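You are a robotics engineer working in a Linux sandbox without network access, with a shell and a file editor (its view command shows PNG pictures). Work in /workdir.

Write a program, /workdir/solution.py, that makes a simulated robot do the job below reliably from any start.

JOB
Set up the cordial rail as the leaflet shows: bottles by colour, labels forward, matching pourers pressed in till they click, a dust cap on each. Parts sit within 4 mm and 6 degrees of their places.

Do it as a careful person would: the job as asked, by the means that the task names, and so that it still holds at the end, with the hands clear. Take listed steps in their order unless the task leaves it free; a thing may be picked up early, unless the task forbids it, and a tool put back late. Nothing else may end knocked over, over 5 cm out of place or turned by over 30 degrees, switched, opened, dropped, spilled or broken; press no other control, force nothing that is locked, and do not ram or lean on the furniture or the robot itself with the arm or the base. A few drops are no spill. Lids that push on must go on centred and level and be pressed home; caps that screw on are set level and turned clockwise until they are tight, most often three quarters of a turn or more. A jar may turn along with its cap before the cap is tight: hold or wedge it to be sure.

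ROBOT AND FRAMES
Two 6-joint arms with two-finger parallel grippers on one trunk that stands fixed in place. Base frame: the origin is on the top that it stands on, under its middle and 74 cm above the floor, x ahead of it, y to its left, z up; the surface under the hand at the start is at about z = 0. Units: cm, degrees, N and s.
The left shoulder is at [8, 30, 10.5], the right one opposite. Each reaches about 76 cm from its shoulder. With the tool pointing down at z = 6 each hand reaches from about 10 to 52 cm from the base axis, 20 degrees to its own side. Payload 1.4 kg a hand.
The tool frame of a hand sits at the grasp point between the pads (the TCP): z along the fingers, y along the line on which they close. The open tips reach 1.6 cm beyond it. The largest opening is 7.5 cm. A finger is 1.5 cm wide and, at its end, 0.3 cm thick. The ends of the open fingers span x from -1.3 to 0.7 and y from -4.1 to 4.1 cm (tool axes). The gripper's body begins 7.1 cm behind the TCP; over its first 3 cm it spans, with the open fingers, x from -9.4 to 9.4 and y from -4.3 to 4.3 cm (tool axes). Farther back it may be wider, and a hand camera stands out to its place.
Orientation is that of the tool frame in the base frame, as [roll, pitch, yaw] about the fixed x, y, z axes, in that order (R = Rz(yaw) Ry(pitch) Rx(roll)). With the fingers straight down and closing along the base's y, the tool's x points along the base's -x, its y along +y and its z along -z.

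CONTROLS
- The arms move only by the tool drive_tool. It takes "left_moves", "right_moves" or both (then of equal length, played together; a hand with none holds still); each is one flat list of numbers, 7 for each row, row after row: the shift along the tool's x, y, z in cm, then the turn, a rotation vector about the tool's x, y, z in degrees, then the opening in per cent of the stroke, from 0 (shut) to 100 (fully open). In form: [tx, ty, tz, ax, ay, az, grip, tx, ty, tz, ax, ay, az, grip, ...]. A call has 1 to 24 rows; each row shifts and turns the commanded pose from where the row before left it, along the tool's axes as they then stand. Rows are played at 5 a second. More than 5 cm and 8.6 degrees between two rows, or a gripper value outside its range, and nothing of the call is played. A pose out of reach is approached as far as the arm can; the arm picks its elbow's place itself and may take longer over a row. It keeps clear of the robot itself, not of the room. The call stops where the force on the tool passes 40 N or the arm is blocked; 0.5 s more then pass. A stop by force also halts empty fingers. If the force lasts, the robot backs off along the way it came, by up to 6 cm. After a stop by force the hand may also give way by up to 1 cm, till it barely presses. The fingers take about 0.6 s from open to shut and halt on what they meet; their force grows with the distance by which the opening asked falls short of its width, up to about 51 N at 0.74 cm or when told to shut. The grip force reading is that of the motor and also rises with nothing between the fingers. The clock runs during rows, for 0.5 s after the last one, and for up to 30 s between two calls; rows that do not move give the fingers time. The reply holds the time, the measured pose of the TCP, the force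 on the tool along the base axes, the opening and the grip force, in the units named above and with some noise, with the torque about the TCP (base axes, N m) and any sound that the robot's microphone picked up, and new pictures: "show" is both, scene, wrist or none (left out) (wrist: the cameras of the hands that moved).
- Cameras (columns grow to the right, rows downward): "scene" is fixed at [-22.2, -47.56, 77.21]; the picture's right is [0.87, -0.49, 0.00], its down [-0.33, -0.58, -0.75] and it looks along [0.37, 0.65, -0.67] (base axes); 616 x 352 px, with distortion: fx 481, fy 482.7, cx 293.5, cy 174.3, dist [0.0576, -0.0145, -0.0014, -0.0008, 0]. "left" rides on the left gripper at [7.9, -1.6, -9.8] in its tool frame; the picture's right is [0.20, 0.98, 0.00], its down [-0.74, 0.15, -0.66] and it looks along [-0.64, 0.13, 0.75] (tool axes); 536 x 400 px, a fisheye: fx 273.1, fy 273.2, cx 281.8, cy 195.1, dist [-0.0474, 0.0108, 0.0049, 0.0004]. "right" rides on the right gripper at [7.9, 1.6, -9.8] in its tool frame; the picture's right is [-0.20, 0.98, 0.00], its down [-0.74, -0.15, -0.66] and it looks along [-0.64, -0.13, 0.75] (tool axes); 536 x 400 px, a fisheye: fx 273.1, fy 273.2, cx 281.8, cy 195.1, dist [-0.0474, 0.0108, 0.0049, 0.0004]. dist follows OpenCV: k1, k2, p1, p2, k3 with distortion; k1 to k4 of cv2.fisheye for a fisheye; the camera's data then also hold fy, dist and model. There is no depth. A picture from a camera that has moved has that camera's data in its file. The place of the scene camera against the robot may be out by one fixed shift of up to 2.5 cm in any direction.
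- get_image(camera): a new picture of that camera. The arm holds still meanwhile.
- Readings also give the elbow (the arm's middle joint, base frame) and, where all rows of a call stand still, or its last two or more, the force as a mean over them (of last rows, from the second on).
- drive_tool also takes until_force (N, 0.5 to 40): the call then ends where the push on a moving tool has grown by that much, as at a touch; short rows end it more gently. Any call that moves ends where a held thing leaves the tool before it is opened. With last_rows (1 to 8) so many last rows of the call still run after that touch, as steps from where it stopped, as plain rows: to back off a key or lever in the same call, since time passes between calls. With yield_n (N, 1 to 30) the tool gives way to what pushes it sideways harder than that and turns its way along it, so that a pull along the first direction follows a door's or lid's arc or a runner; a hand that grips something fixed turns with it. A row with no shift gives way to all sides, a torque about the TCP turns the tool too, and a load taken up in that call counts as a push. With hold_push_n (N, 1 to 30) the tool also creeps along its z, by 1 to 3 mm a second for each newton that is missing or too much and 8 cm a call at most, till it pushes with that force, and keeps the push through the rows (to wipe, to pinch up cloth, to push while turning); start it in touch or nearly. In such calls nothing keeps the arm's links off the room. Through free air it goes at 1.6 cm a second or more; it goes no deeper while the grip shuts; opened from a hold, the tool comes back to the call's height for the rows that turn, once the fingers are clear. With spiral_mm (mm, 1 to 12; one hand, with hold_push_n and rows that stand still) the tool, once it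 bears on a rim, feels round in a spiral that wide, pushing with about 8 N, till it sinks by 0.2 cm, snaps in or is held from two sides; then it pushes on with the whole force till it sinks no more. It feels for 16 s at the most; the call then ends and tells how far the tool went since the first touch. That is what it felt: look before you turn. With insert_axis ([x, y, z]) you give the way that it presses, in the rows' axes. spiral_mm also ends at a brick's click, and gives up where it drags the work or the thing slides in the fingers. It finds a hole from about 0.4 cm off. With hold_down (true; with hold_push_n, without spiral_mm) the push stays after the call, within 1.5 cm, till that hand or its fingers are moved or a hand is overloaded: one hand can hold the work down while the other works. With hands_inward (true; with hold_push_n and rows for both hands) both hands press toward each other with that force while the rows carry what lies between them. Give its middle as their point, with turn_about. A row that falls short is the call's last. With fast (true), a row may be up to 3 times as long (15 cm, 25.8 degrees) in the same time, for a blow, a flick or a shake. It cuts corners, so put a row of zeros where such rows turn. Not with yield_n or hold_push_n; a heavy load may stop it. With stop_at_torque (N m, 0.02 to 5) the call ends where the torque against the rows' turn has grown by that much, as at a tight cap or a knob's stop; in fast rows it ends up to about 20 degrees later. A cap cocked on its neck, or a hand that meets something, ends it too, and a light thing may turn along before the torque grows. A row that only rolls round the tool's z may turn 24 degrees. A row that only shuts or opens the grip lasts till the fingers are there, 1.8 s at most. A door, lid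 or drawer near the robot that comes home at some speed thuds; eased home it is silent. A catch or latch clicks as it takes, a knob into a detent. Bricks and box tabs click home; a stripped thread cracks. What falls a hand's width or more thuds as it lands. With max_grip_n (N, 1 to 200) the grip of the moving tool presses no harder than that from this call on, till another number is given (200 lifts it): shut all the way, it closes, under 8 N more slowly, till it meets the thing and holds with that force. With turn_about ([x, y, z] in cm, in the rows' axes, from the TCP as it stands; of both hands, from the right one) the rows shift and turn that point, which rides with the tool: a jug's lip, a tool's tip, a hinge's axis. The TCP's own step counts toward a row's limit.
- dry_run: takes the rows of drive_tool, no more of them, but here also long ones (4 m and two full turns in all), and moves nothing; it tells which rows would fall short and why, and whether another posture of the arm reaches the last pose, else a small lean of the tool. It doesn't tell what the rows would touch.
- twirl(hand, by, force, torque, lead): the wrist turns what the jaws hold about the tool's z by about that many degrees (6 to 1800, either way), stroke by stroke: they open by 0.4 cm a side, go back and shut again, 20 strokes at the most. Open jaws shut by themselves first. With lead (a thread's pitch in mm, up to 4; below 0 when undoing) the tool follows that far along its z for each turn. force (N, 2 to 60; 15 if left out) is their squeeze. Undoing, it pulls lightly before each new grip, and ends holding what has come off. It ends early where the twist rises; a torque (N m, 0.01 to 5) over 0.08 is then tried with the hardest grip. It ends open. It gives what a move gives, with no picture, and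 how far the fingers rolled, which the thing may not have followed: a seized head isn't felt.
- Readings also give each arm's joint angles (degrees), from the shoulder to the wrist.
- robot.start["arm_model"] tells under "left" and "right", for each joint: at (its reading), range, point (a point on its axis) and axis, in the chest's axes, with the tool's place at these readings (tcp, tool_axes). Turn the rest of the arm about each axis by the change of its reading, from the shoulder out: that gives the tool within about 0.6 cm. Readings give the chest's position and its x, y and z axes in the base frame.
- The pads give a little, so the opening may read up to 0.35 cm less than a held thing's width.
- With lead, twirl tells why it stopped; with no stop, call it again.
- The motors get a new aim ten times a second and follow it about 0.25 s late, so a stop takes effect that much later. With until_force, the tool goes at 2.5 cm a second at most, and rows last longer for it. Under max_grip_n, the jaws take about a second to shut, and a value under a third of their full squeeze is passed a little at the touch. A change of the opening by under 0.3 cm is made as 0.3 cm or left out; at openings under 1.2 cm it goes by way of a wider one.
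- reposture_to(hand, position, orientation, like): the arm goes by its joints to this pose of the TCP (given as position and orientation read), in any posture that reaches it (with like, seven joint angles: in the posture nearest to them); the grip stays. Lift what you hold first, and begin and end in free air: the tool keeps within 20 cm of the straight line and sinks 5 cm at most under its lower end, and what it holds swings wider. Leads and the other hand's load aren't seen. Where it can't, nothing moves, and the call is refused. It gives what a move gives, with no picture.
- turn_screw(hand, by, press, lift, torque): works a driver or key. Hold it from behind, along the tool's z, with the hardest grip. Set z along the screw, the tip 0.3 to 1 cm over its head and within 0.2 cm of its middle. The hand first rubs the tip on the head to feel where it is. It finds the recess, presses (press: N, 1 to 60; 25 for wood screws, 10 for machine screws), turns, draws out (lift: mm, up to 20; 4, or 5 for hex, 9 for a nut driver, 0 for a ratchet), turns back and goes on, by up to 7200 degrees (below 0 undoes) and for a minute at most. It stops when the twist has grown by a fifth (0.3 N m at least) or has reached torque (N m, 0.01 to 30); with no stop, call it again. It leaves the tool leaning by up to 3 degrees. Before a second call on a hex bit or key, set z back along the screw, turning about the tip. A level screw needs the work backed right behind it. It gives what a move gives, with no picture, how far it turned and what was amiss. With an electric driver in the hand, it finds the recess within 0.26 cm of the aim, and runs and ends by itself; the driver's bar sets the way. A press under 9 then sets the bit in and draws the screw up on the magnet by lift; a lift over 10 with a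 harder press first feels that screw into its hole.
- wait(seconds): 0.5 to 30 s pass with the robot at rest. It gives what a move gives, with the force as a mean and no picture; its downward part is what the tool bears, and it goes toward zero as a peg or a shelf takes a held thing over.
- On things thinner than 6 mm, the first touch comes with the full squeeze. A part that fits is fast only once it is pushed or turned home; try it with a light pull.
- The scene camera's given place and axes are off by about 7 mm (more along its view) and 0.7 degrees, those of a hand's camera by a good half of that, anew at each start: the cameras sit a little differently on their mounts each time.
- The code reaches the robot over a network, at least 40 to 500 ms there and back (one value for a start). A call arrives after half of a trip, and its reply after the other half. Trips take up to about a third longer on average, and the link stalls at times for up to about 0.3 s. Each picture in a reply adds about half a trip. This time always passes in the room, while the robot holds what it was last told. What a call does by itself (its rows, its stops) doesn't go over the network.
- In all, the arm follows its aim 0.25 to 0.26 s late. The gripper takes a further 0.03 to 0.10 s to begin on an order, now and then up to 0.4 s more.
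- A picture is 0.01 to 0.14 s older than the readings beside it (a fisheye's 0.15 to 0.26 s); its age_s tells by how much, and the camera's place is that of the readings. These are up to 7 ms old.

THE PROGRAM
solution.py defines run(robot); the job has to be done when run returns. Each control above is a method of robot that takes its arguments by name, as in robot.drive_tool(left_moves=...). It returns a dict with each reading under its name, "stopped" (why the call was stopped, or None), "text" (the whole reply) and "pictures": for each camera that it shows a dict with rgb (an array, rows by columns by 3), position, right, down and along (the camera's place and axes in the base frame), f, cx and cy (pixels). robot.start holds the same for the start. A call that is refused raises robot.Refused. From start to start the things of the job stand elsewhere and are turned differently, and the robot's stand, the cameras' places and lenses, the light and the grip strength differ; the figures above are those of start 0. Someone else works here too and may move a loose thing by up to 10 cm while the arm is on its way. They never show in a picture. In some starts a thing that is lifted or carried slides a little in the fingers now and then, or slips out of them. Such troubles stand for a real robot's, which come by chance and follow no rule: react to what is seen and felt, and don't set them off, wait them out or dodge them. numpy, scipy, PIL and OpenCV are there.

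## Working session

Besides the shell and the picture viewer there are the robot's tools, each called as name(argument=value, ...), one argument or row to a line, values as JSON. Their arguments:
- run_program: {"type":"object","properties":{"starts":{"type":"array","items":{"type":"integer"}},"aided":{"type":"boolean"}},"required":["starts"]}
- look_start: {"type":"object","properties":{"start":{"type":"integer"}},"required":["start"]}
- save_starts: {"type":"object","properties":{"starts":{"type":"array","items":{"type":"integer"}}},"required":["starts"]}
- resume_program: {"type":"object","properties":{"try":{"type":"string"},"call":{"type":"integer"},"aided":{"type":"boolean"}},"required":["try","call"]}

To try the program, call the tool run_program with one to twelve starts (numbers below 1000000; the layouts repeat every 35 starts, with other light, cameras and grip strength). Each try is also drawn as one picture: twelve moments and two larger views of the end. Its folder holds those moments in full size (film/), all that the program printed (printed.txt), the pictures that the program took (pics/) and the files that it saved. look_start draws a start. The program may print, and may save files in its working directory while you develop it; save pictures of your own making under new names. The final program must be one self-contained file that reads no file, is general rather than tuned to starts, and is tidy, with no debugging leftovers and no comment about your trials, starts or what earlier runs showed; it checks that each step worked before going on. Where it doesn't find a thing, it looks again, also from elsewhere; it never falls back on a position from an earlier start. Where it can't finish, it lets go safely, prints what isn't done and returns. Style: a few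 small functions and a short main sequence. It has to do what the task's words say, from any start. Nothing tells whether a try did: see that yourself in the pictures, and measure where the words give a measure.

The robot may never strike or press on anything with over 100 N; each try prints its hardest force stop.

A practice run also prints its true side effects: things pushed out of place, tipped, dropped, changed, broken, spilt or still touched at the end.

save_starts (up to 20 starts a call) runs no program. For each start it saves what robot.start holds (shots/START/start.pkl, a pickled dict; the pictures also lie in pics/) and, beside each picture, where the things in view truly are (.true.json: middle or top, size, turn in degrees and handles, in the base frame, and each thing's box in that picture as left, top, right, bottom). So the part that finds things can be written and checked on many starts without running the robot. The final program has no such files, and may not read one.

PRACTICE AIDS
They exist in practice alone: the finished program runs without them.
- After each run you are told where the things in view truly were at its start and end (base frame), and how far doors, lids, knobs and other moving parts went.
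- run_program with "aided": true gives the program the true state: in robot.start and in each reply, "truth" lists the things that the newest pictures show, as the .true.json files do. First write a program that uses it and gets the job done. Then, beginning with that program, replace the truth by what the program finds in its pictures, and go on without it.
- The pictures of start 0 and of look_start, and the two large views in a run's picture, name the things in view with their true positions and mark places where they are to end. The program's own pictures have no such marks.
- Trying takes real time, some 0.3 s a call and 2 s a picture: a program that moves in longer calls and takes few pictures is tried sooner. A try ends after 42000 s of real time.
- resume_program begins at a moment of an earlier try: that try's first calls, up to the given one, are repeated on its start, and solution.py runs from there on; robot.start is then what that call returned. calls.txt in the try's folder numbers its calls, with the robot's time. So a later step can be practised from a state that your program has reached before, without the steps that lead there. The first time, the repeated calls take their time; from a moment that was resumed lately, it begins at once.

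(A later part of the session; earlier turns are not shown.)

```bash
cd /workdir && ls && wc -l p/*.py && cat mk.sh && free -m
```

```text
anch.py
balls.py
c.py
cal0.py
chk.py
cl.py
dev.py
dump.py
ed.py
fit2.py
fitk.py
hu.py
lab.py
lay.py
lead.py
mk.sh
mont.py
msgs.py
n.py
ov.py
p
p_ctx5
p_ctx6
pics
rel.py
runs
sb.py
sfm.py
short.py
shots
sim.py
solution.py
src
st.py
start0
tmp
tools.py
tx.py
v.py
w.py
  202 p/a_geom.py
  184 p/b_arm.py
  149 p/c_view.py
  245 p/d_see.py
  190 p/e_find.py
  204 p/f_move.py
  174 p/g_choose.py
  223 p/h_handle.py
  228 p/i_main.py
   12 p/x_caps.py
   21 p/x_dry.py
   21 p/x_fric.py
   10 p/x_run.py
    6 p/x_survey.py
   58 p/x_tap.py
 1927 total
#!/bin/bash
# mk.sh [run state] -> practice build
cd /workdir; cat p/[a-j]_*.py p/x_tap.py p/${X:-x_run}.py > solution.py
if [ -n "$1" ]; then echo "RESUME=('$1',$2)" >> solution.py; python3 -c "
import pickle;S=pickle.load(open('runs/$1/log.pkl','rb'))[2][$2];print('resume call',S['call'],S['tag'])"; else echo "RESUME=None" >> solution.py; fi
python3 -c "import ast;ast.parse(open('solution.py').read())"
               total        used        free      shared  buff/cache   available
Mem:            3984         244        3838          13          52        3740
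Swap:              0           0           0
```

```bash
cd /workdir && cat p/a_geom.py p/b_arm.py p/c_view.py
```

```text
"""Sets up the cordial rail: bottles by colour, labels forward, pourers pressed in, a dust cap on each.

Units are cm, degrees and N. Poses are 4 x 4 matrices; most functions also take stacks of them.
"""
from collections import deque
from contextlib import suppress
from copy import copy
from dataclasses import dataclass, field, replace
from functools import lru_cache, partial
from itertools import combinations, permutations, product

import cv2
import numpy as np
from numpy.linalg import inv, norm
from scipy import sparse
from scipy.optimize import least_squares
from scipy.sparse.csgraph import dijkstra
from scipy.spatial.distance import cdist
from scipy.spatial.transform import Rotation

X, Y, Z = 0, 1, 2
UP = np.array([0.0, 0.0, 1.0])


class Setback(Exception):
    """A step did not work out; it may be tried again."""


# ---------------------------------------------------------------- geometry

def shift(x=0.0, y=0.0, z=0.0):
    offset = np.stack(np.broadcast_arrays(x, y, z), -1)
    pose = np.tile(np.eye(4), offset.shape[:-1] + (1, 1))
    pose[..., :3, 3] = offset
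    return pose


def turn(axis, angle):
    pose = np.tile(np.eye(4), np.shape(angle) + (1, 1))
    j, k = (axis + 1) % 3, (axis + 2) % 3
    pose[..., j, j] = pose[..., k, k] = np.cos(np.radians(angle))
    pose[..., k, j] = np.sin(np.radians(angle))
    pose[..., j, k] = -pose[..., k, j]
    return pose


def nudge(step):
    """The pose that a shift and a rotation vector lead to."""
    pose = shift(*np.moveaxis(step[..., :3], -1, 0))
    pose[..., :3, :3] = Rotation.from_rotvec(step[..., 3:], degrees=True).as_matrix()
    return pose


def twist(pose):
    """Shift and rotation vector of a pose: the inverse of nudge."""
    return np.concatenate([pose[..., :3, 3], Rotation.from_matrix(pose[..., :3, :3]).as_rotvec(degrees=True)], -1)


def apply(pose, points):
    return np.atleast_2d(points) @ np.swapaxes(pose[..., :3, :3], -1, -2) + pose[..., None, :3, 3]


def unit(vectors):
    return vectors / (norm(vectors, axis=-1, keepdims=True) + 1e-12)


def angle_of(y, x):
    return np.degrees(np.arctan2(y, x))


def wrap(angle):
    return (angle + 180) % 360 - 180


def level(pose):
    return shift(*pose[:3, 3]) @ turn(Z, angle_of(pose[Y, X], pose[X, X]))


def grid(*axes):
    """All combinations of the given values, one flat array for each axis."""
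    return [values.ravel() for values in np.meshgrid(*axes, indexing="ij")]


@dataclass
class Solid:
    """A box about its pose whose sides are grown by a radius: with no width and depth, a cylinder."""
    pose: np.ndarray
    half: tuple
    radius: float = 0.0

    def distance(self, points):
        out = np.abs((points - self.pose[:3, 3]) @ self.pose[:3, :3]) - self.half
        side = np.hypot(np.maximum(out[..., 0], 0), np.maximum(out[..., 1], 0)) - self.radius
        return np.where((side > 0) & (out[..., 2] > 0), np.hypot(side, out[..., 2]), np.maximum(side, out[..., 2]))

    def hides(self, points, eye):
        """Whether it stands between points and an eye."""
        start, way = (points - self.pose[:3, 3]) @ self.pose[:3, :3], (eye - points) @ self.pose[:3, :3] + 1e-9
        half = (self.half + np.array([1, 1, 0]) * self.radius) * np.sign(way)
        enter, leave = ((-half - start) / way).max(-1).clip(0.01), ((half - start) / way).min(-1).clip(None, 1)
        nearest = np.clip(-(start * way)[..., :2].sum(-1) / (way * way)[..., :2].sum(-1), enter, leave)
        return (enter < leave) & (norm((start + nearest[..., None] * way)[..., :2], axis=-1) < self.radius + norm(self.half[:2]))


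def pointing(origin, direction):
    x, y, z = np.moveaxis(direction, -1, 0)
    return shift(*np.moveaxis(origin, -1, 0)) @ turn(Z, angle_of(y, x)) @ turn(Y, angle_of(np.hypot(x, y), z))


def rod(start, end, radius):
    span = np.subtract(end, start)
    return Solid(pointing(start + span / 2, span), (0, 0, norm(span) / 2), radius)


# ---------------------------------------------------------------- kinematics

BASES = {"left": np.array([6.0, 30.0, 10.5]), "right": np.array([6.0, -30.0, 10.5])}
SHOULDER, UPPER, FORE, WRIST, HAND, CRANK, BEND = 2.0, 26.4, 25.22, 7.4, 16.6, 4.4, 13.76
LOWEST = np.array([-144.0, -86.0, 22.0, -86.0, -80.0, -117.0])
HIGHEST = np.array([144.0, 116.0, 172.0, 86.0, 80.0, 117.0])
JOINT_AXES = (Z, Y, Y, Y, X, Z)
LINK_WEIGHTS = ((1, (0, 0, UPPER / 2), 12.8), (2, (0, 0, FORE / 2), 8.8), (3, (0, 0, WRIST), 4.9), (5, (0.3, 0, 7), 8.8))


def links(base, joints):
    """The frames of the six joints and, last, that of the tool."""
    q = np.moveaxis(joints, -1, 0)
    steps = (shift(*base), shift(SHOULDER), shift(z=UPPER), shift(z=FORE), shift(z=WRIST), np.eye(4))
    frames = [np.eye(4)]
    for step, axis, angle in zip(steps, JOINT_AXES, (q[0], q[1], q[2] - BEND, q[3] + BEND, q[4], q[5])):
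        frames.append(frames[-1] @ step @ turn(axis, angle))
    return frames[1:] + [frames[-1] @ shift(CRANK, 0, HAND)]


def joints_for(base, tool):
    """Joint angles that put the tool at a pose; NaN where it is too far."""
    x, y, z = np.moveaxis(apply(tool, (-CRANK, 0, -HAND))[..., 0, :] - base, -1, 0)
    swing = angle_of(y, x)
    hand = turn(Z, -swing) @ tool
    dip = (np.arctan2(hand[..., 0, 2], hand[..., 2, 2]) + 1) % (2 * np.pi) - 1
    out, up = np.hypot(x, y) - SHOULDER - WRIST * np.sin(dip), z - WRIST * np.cos(dip)
    cosine = (out ** 2 + up ** 2 - UPPER ** 2 - FORE ** 2) / (2 * UPPER * FORE)
    elbow = np.arccos(np.where(np.abs(cosine) < 1, cosine, np.nan))
    lean = np.arctan2(out, up) - np.arctan2(FORE * np.sin(elbow), UPPER + FORE * cosine)
    return np.stack([swing, np.degrees(lean), np.degrees(elbow) + BEND, np.degrees(dip - lean - elbow) - BEND,
                     -np.degrees(np.arcsin(np.clip(hand[..., 1, 2], -1, 1))),
                     angle_of(hand[..., 1, 0], hand[..., 1, 1])], -1)


def torques(frames, point, force):
    """Joint torques (N m) from a force at a point."""
    return np.stack([(np.cross(point - frame[..., :3, 3], force) * frame[..., :3, axis]).sum(-1)
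                     for frame, axis in zip(frames, JOINT_AXES)], -1) / 100


def sag(joints, load=0.0):
    """How far the links hang beyond their motors, through play and flex, with a weight in the hand."""
    frames = links(np.zeros(3), joints)
    torque = sum(torques(frames, apply(frames[link], middle)[..., 0, :], -weight * UP) * (np.arange(6) <= link)
                 for link, middle, weight in LINK_WEIGHTS + ((6, (0, 0, 0), load),))
    play = np.tanh(torque / (1, 0.5, 0.5, 0.1, 0.1, 0.1)) * (0, 0.21, 0.2, 0.27, 0.19, 0.19)
    return play + torque * (0, 0.04, 0.04, 0.17, 0.17, 0.17)


def body_balls(name, gap):
    """Balls (x, y, z, radius) that fill the upper arm, the forearm, the wrist and the hand, by their frame's index."""
    fingers = [(x, side * (gap / 2 + radius), z, radius) for side in (-1, 1)
               for z, back, front, radius, count in ((1.45, -0.7, 0.45, 0.15, 2), (0.7, -1.25, 0.55, 0.2, 3),
                                                     (-0.2, -1.9, 0.6, 0.28, 3), (-1.4, -2.9, 0.7, 0.45, 3),
                                                     (-2.8, -4.1, 0.75, 0.8, 3), (-4.5, -6.1, 0.9, 1.3, 3),
                                                     (-6.3, -9.0, 1.1, 1.5, 4))
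               for x in np.linspace(back + radius, front - radius, count)]
    plate = [(x, y, -8.7, 2.2) for x in (-7.9, -4.2, -0.5) for y in (-2.9, 0, 2.9)]
    side = np.sign(MOUNTS[name][Y, 3])
    camera = [(8.7, 1.75 * side, -10.7, 2.4), (5, side, -11.2, 1.9), (1.5, 0, -11.2, 1.9)]
    return {1: np.array([(0, 0, z, 4.2) for z in np.linspace(19, UPPER, 3)]),
            2: np.array([(-4.5 * (1 - z / FORE), 0, z, 4.3) for z in np.linspace(2, FORE, 6)]),
            3: np.array([(-6.6, 0, WRIST, 4.3), (-5, 0, 4, 3.5)]),
            6: np.array(fingers + plate + camera + [(-CRANK, 0, z, 3.8) for z in (-12, -15.5, -19)])}


# ---------------------------------------------------------------- cameras

MOUNTS = {"left": shift(7.87, -1.45, -9.75) @ turn(Z, 78.35) @ turn(X, -41.07),
          "right": shift(7.99, 1.62, -9.74) @ turn(Z, 101.75) @ turn(X, -41.07)}


def project(lens, points):
    """Pixels of points that are given in the frame of a hand's fisheye camera."""
    off_axis = np.hypot(points[..., 0], points[..., 1]) + 1e-9
    angle = np.arctan2(off_axis, points[..., 2])
    scale = angle * np.polyval([*lens["dist"][::-1], 1], angle ** 2) / off_axis
    return points[..., :2] * scale[..., None] * (lens["f"], lens["fy"]) + (lens["cx"], lens["cy"])


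def sight_lines(lens, pixels):
    """Unit vectors through pixels, in the camera's frame."""
    flat = (np.asarray(pixels, float) - (lens["cx"], lens["cy"])) / (lens["f"], lens["fy"])
    bent = angle = norm(flat, axis=-1, keepdims=True) + 1e-9
    for _ in range(6):
        angle = bent / np.polyval([*lens["dist"][::-1], 1], angle ** 2)
    return np.concatenate([flat / bent * np.sin(angle), np.cos(angle)], -1)


# ---------------------------------------------------------------- driving an arm

FRICTION = np.array([0.45, 0.85, 1.05, 1.0, 0.75, 0.7])
STIFFNESS = np.radians([80, 80, 80, 10, 10, 10])
LEVERS = np.array([0.7, 0.7, 0.6, 0.42, 0.3, 0.15])
STROKE = 7.5
RANDOM = np.random.default_rng(0)


def refined(path, step):
    """A path of postures with more of them in between, about so many cm apart."""
    return np.vstack([np.linspace(a, b, int(norm((b - a) * LEVERS) / step) + 2) for a, b in zip(path, path[1:])])


def paced(path, pace):
    """One posture for each row along a path, easing in and out."""
    path = refined(path, 1.0)
    tools = links(np.zeros(3), path)[-1]
    covered = np.r_[0, np.cumsum(norm(twist(inv(tools[:-1]) @ tools[1:]) * (1, 1, 1, 0.5, 0.5, 0.5), axis=1) + 1e-6)]
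    rows = np.arange(1, covered[-1] / pace + 5)
    marks = np.cumsum(np.minimum(rows, rows[::-1]).clip(0, 4))
    return np.transpose([np.interp(marks / marks[-1] * covered[-1], covered, angles) for angles in path.T])


def spring(motors, load):
    """How far the soft motors have to be aimed beyond their place to bear a load, or to press with a negative one."""
    frames = links(np.zeros(3), motors)
    return torques(frames, frames[-1][..., :3, 3], load * UP) / STIFFNESS


class Arm:
    """One arm. Its motors are what the robot reads; its joints are where the links really stand."""

    def __init__(self, robot, name, bench):
        self.robot, self.name, self.bench, self.lens = robot, name, bench, robot.start["pictures"][name]
        self.heading, self.friction, self.opening, self.load = np.zeros(6), FRICTION, STROKE, 0.0
        self.held = self.held_by = self.in_hand = self.tip_pixels = self.table_colour = None
        self.mishaps = []
        self.set_errors(np.zeros(15))
        self.read(robot.start)
        self.first_bent, self.first_position = self.bent, robot.start[name + "_position"]
        self.aim, self.command = self.motors, self.reading

    def set_errors(self, errors):
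        """Takes on six joint offsets, the shift and turn of the camera on its mount, and the shift of the base."""
        self.errors, self.offsets = errors, errors[:6]
        self.mount, self.base = MOUNTS[self.name] @ nudge(errors[6:12]), BASES[self.name] + errors[12:]

    def read(self, reply):
        roll, pitch, yaw = reply[self.name + "_orientation"]
        self.reading = shift(*reply[self.name + "_position"]) @ turn(Z, yaw) @ turn(Y, pitch) @ turn(X, roll)
        self.motors, self.gap = joints_for(BASES[self.name], self.reading), reply[self.name + "_finger_gap"]
        self.posture = reply[self.name + "_joint angles"]
        if self.held:
            self.held.clicked |= any(sound in str(reply.get("heard")) for sound in ("click", "snap"))
            self.held.pose = self.tool @ self.in_hand

    @property
    def other(self):
        return self.bench.arms[self is self.bench.arms[0]]

    @property
    def bent(self):
        return self.motors + sag(self.motors, self.load) - self.heading * (0.16, 0, 0, 0, 0, 0)

    @property
    def joints(self):
        return self.bent + self.offsets

    @property
    def tool(self):
        return links(self.base, self.joints)[-1]

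    def leeway(self, joints):
        """How far postures are from the end of a joint's range, or from bringing the wrist over the base."""
        wrist = UPPER * np.sin(np.radians(joints[..., 1])) + FORE * np.sin(np.radians(joints[..., 1:3].sum(-1) - BEND))
        wrist = SHOULDER + wrist + WRIST * np.sin(np.radians(joints[..., 1:4].sum(-1)))
        ranges = np.minimum(joints - self.offsets - LOWEST, HIGHEST - joints + self.offsets).min(-1)
        return np.nan_to_num(np.minimum(ranges, 3 * (wrist - 4)), nan=-99)

    def solve(self, tools):
        joints = joints_for(self.base, tools)
        if np.min(self.leeway(joints)) < -2:
            raise Setback("a pose is out of reach")
        return joints

    def play(self, aims, **options):
        """Sends motor angles as steps of the tool. A stop ends a press; a row that falls short leaves it on."""
        rows, before, self.bench.busy = [], self.command, self
        for tool in links(BASES[self.name], np.array(aims))[-1]:
            whole = twist(inv(self.command) @ tool)
            for left in range(int(max(norm(whole[:3]) / 4.8, norm(whole[3:]) / 8.4)) + 1, 0, -1):
                step = np.round(twist(inv(self.command) @ tool) / left, 2)
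                self.command = self.command @ nudge(step)
                rows += [*step.tolist(), round(100 * self.opening / STROKE, 1)]
        for first in range(0, len(rows), 7 * 24):
            try:
                reply = self.robot.drive_tool(**{self.name + "_moves": rows[first:first + 7 * 24]}, **options)
            except self.robot.Refused as refusal:
                raise Setback(str(refusal)) from refusal
            self.read(reply)
            if reply["stopped"] or "out of reach" in reply["text"]:
                if reply["stopped"] or self.load >= 0:
                    self.aim, before, self.load = self.motors, self.reading, max(self.load, 0)
                self.command = before
                raise Setback(reply["stopped"] or f"the {self.name} arm fell short")
        self.aim = aims[-1]

    def follow(self, path, pace=3.5):
        """Moves through postures, leading each motor by its friction, which it learns on the way."""
        goals = paced(np.vstack([self.joints, path]), pace) - self.offsets
        reached, run, aims = self.motors, np.zeros(6), []
        for goal in goals - sag(goals, self.load):
            moving = np.abs(goal - reached) > np.where(np.sign(goal - reached) == self.heading, 0, 0.2)
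            heading = np.where(moving, np.sign(goal - reached), self.heading)
            run = run * (heading == self.heading) + moving * np.abs(goal - reached)
            reached, self.heading = np.where(moving, goal, reached), heading
            aims.append(reached + heading * self.friction + spring(reached, self.load))
        self.play(aims + aims[-1:])
        felt = np.clip(self.lead * self.heading, 0.4 * FRICTION, 1.6 * FRICTION)
        self.friction = np.where(run > 1.5, 0.65 * self.friction + 0.35 * felt, self.friction)

    @property
    def lead(self):
        return self.aim - self.motors - spring(self.motors, self.load)

    def line_to(self, tool, step):
        whole = twist(inv(self.tool) @ tool)
        count = int(norm(whole * (1, 1, 1, 0.1, 0.1, 0.1)) / step) + 1
        return self.tool @ nudge(np.outer(np.arange(1, count + 1) / count, whole))

    def slide(self, tool):
        self.follow(self.solve(self.line_to(tool, 0.5)), pace=1.0)
        self.expect(tool)

    def expect(self, tool):
        note("lag", None, None, norm((self.tool - tool)[:3, 3]))
        if norm((self.tool - tool)[:3, 3]) > 1.3 + 0.6 * abs(self.load):
            raise Setback(f"the {self.name} hand is held up")

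    def correct(self, tool):
        """One step toward a pose nearby; no motor leads by much more than its friction, so a touch stays light."""
        step = self.solve(tool) - self.joints
        moving = np.abs(step) * LEVERS > np.where(np.sign(step) == self.heading, 0.01, 0.06)
        lead = np.clip(self.lead * np.sign(step), 0.75 * self.friction, 2 * self.friction) * np.sign(step)
        self.heading = np.where(moving, np.sign(step), self.heading)
        self.play(self.aim + np.outer((0.6, 1, 1), moving * (step + lead - self.lead)))

    def creep(self, tool, step, tolerance):
        """Goes to a pose nearby in small steps, correcting each by the readings."""
        for pose in self.line_to(tool, step)[:-1]:
            self.correct(pose)
            self.expect(pose)
        for _ in range(7):
            if norm(np.r_[(self.tool - tool)[:3, 3] * (1, 1, 0.5), 0.08 * twist(inv(tool) @ self.tool)[3:]]) > tolerance:
                self.correct(tool)

    def bear(self, load, joints):
        """Eases over to aiming at a posture with a load in the hand, or pressing down there with a negative one."""
        rows, self.load = int(abs(load - self.load) / 1.5) + 3, load
        aim = joints - self.offsets - sag(self.motors, load) + self.heading * self.friction + spring(self.motors, load)
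        self.play(np.linspace(self.aim, aim, rows)[1:])

    def relax(self):
        """Eases off until the motors neither push nor pull."""
        for _ in range(1 + (self.load < 0)):
            rest = self.motors + sag(self.motors, self.load) - sag(self.motors)
            rows, self.load = int(abs(self.load) / 2.5) + 3, 0.0
            self.play(np.linspace(self.aim, rest, rows)[1:])

    def grip(self, opening, force=200):
        self.opening = min(opening, STROKE)
        self.play([self.aim] * 4, max_grip_n=force)

    def take_command(self):
        """Makes sure of the commanded pose, which rows only move by steps that the robot may cut short."""
        command = links(BASES[self.name], self.aim)[-1]
        angles = Rotation.from_matrix(command[:3, :3]).as_euler("xyz", degrees=True)
        with suppress(self.robot.Refused):
            self.read(self.robot.reposture_to(hand=self.name, position=command[:3, 3].tolist(),
                                              orientation=angles.tolist(), like=self.posture))
            self.command = command


# ---------------------------------------------------------------- pictures and self-calibration

FINGERTIPS = np.array([(0.48, -3.96, 1.6), (0.48, 3.96, 1.6)])
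FINGER = np.array([(0.4, 0, 1.6), (0.4, 0.25, 1.6), (-0.55, 0, 1.6), (-2.9, 0, -1.5), (-9, 0.3, -6.6),
                   (0.9, 0.3, -7), (0.8, 2.5, -4.7), (0.9, 2.6, -7)])
SPREADS = np.array([0.35, 0.35, 0.35, 3, 2, 2] + [0.4] * 3 + [0.3] * 3 + [3] * 3)
PLAY = np.array([0.18, 0.15, 0.08, 0.12, 0.18, 0.2])


def sample(image, pixels):
    """Values of an image at pixels; zero outside it."""
    flat = np.nan_to_num(pixels, nan=-9).reshape(-1, 2).astype(np.float32)
    rows = np.pad(flat, ((0, 256 - len(flat) % 256), (0, 0))).reshape(-1, 256, 2)
    values = cv2.remap(image, rows, None, cv2.INTER_LINEAR).reshape(-1, *image.shape[2:])
    return values[:len(flat)].reshape(pixels.shape[:-1] + image.shape[2:]).astype(np.float32)


def hand_pixels(lens, hand, gap):
    """Marks the pixels that a hand covers, given its pose in the camera's frame."""
    mask = np.zeros(lens["rgb"].shape[:2], np.uint8)
    parts = [(FINGER + (0, gap / 2, 0)) * (1, side, 1) for side in (-1, 1)]
    for corners in parts + [np.array(list(product((-9.4, 0.5), (-5, 5), (-6.3, -14))))]:
        points = np.vstack([np.linspace(a, b, 5) for a, b in combinations(corners, 2)])
        cv2.fillConvexPoly(mask, cv2.convexHull(project(lens, apply(hand, points)).round().astype(np.int32)), 1)
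    return cv2.dilate(mask, np.ones((7, 7), np.uint8))


def open_pixels(arm, gap):
    """Marks the pixels of a hand's camera that neither the hand nor the rim of the lens covers."""
    own = hand_pixels(arm.lens, inv(arm.mount), gap)
    return cv2.circle(0 * own, (round(arm.lens["cx"]), round(arm.lens["cy"])), round(1.02 * arm.lens["f"]), 1, -1) & ~own


class View:
    """A picture of a hand's camera and the posture that it was taken in."""

    def __init__(self, arm, rgb):
        self.arm, self.rgb, self.bent, self.gap = arm, rgb, arm.bent, arm.gap
        self.number, self.features, self.exact = arm.bench.looks, None, False
        self.place(np.zeros(6))

    def place(self, play):
        self.play = play
        self.tool = links(self.arm.base, self.bent + self.arm.offsets + play)[-1]
        self.pose = self.tool @ self.arm.mount
        self.eye = self.pose[:3, 3]
        self.open = open_pixels(self.arm, self.gap)

    def pixels(self, points):
        return project(self.arm.lens, (points - self.eye) @ self.pose[:3, :3])

    def sees(self, points, solids=(), pixels=None):
        seen = sample(self.open, self.pixels(points) if pixels is None else pixels) > 0
        for solid in solids:
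            seen &= ~solid.hides(points, self.eye)
        return seen


def find_fingertips(views):
    """The pixels of the two open fingertips: the ends of what stays dark in all pictures of one hand."""
    warmth = np.sort([view.rgb @ np.float32([1.2, 0, -0.5]) for view in views], 0)[-5:].mean(0)
    fine = cv2.resize(warmth[110:260, 150:410].clip(0, 255).astype(np.uint8), None, fx=4, fy=4, interpolation=cv2.INTER_CUBIC)
    tips = []
    for left in (0, 520):
        half = fine[:, left:left + 520]
        _, dark = cv2.threshold(half, 0, 1, cv2.THRESH_BINARY_INV | cv2.THRESH_OTSU)
        _, labels, stats, _ = cv2.connectedComponentsWithStats(dark)
        rows, columns = np.nonzero(labels == 1 + stats[1:, cv2.CC_STAT_AREA].argmax())
        end = rows < rows.min() + 6
        tips.append((150 + (left + columns[end].mean() - 1.5) / 4, 110 + (rows[end].mean() - 5) / 4))
    return np.array(tips)


def features(view):
    if view.features is None:
        sift = cv2.SIFT_create(contrastThreshold=0.02, enable_precise_upscale=True)
        spots, marks = sift.detectAndCompute(cv2.cvtColor(view.rgb, cv2.COLOR_RGB2GRAY), cv2.erode(view.open, np.ones((9, 9))))
        marks = np.zeros((0, 128), np.float32) if marks is None else unit(np.sqrt(marks))
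        view.features = sight_lines(view.arm.lens, np.reshape([spot.pt for spot in spots], (-1, 2))), marks
    return view.features


def matches(views):
    """Rows of two pictures' numbers and the sight lines on which they see the same spot."""
    rows = []
    for i, j in combinations(range(len(views)), 2):
        (lines_i, marks_i), (lines_j, marks_j) = features(views[i]), features(views[j])
        if min(len(marks_i), len(marks_j)) < 10:
            continue
        unlike = 1 - marks_i @ marks_j.T
        partner, nearest = unlike.argmin(1), np.partition(unlike, 1, 1)
        sure = (nearest[:, 0] < 0.5 * nearest[:, 1]) & (unlike.argmin(0)[partner] == np.arange(len(partner)))
        pairs = np.c_[lines_i, lines_j[partner]][sure & (norm(lines_i - lines_j[partner], axis=1) > 0.01)]
        if len(pairs) >= 10:
            rows.append(np.c_[np.tile((i, j), (len(pairs), 1)), pairs][::len(pairs) // 60 + 1])
    return np.vstack(rows)


def slopes(function, values):
    """The value of a function and its derivatives by the last axis of its argument."""
    value = function(values)
    return value, np.stack([(function(values + step) - value) / 1e-4 for step in np.eye(values.shape[-1]) * 1e-4], -1)


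def camera_poses(views, errors):
    """Where the cameras stood, given joint offsets, mount errors and a base shift for each picture."""
    bases = np.array([BASES[view.arm.name] for view in views]) + errors[:, 12:]
    tools = links(bases.T, np.array([view.bent for view in views]) + errors[:, :6])[-1]
    return tools @ np.array([MOUNTS[view.arm.name] for view in views]) @ nudge(errors[:, 6:12])


def sight_misses(views, pairs, errors):
    """By how many pixels matching sight lines miss each other; errors are given for each picture as first and as second."""
    first, second = (camera_poses(views, part)[pairs[:, k].astype(int)] for k, part in enumerate(np.hsplit(errors, 2)))
    a, b = np.einsum("nij,nj->ni", first[:, :3, :3], pairs[:, 2:5]), np.einsum("nij,nj->ni", second[:, :3, :3], pairs[:, 5:])
    apart = first[:, :3, 3] - second[:, :3, 3]
    across_a, across_b = np.cross(apart, a), np.cross(apart, b)
    return views[0].arm.lens["f"] * (across_a * b).sum(1) / np.sqrt((across_a ** 2 + across_b ** 2).sum(1) + 1e-3)


def doubts(arm, errors):
    """How badly errors suit their usual sizes, the fingertips' pixels and the first readings, which are right."""
    tips = project(arm.lens, apply(inv(MOUNTS[arm.name] @ nudge(errors[6:12])), FINGERTIPS)) - arm.tip_pixels
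    first = links(BASES[arm.name] + errors[12:], arm.first_bent + errors[:6])[-1][:3, 3] - arm.first_position
    return np.r_[errors / SPREADS, tips.ravel() / 0.8, first / 0.25]


def calibrate(arms, views, pairs=None):
    """Fits the errors of the arms, and the play of their joints in each picture, so that matching sight lines meet."""
    pairs, owners = matches(views) if pairs is None else pairs, np.array([arms.index(view.arm) for view in views])
    count = len(arms) * len(SPREADS)
    spread = sparse.hstack([sparse.kron(np.eye(len(arms))[owners], np.eye(len(SPREADS))),
                            sparse.kron(np.eye(len(views)), np.eye(len(SPREADS), 6))]).tocsr()
    columns = (pairs[:, :2, None].astype(int) * len(SPREADS) + np.arange(len(SPREADS))).ravel()
    rows = np.repeat(np.arange(len(pairs)), 2 * len(SPREADS))
    values, play = np.r_[np.ravel([arm.errors for arm in arms]), np.zeros(6 * len(views))], np.tile(PLAY, len(views))
    for tolerance in (30, 15, 8, 5, 3, 2, 1.5, 1, 1, 1):
        miss, slope = slopes(lambda errors: sight_misses(views, pairs, errors), np.tile((spread @ values).reshape(len(views), -1), 2))
        slope = sparse.csr_matrix((slope.ravel(), (rows, columns)), (len(pairs), spread.shape[0])) @ spread
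        doubt, steep = zip(*(slopes(partial(doubts, arm), arm.errors) for arm in arms), (values[count:] / play, np.diag(1 / play)))
        steep, weighed = sparse.block_diag(steep), slope.T.multiply((tolerance / (tolerance ** 2 + miss ** 2)) ** 2)
        values -= np.linalg.solve((weighed @ slope + steep.T @ steep).toarray(), weighed @ miss + steep.T @ np.concatenate(doubt))
        for arm, errors in zip(arms, np.split(values[:count], len(arms))):
            arm.set_errors(errors.copy())
    for view, play in zip(views, values[count:].reshape(-1, 6)):
        view.place(play)
    return miss
```

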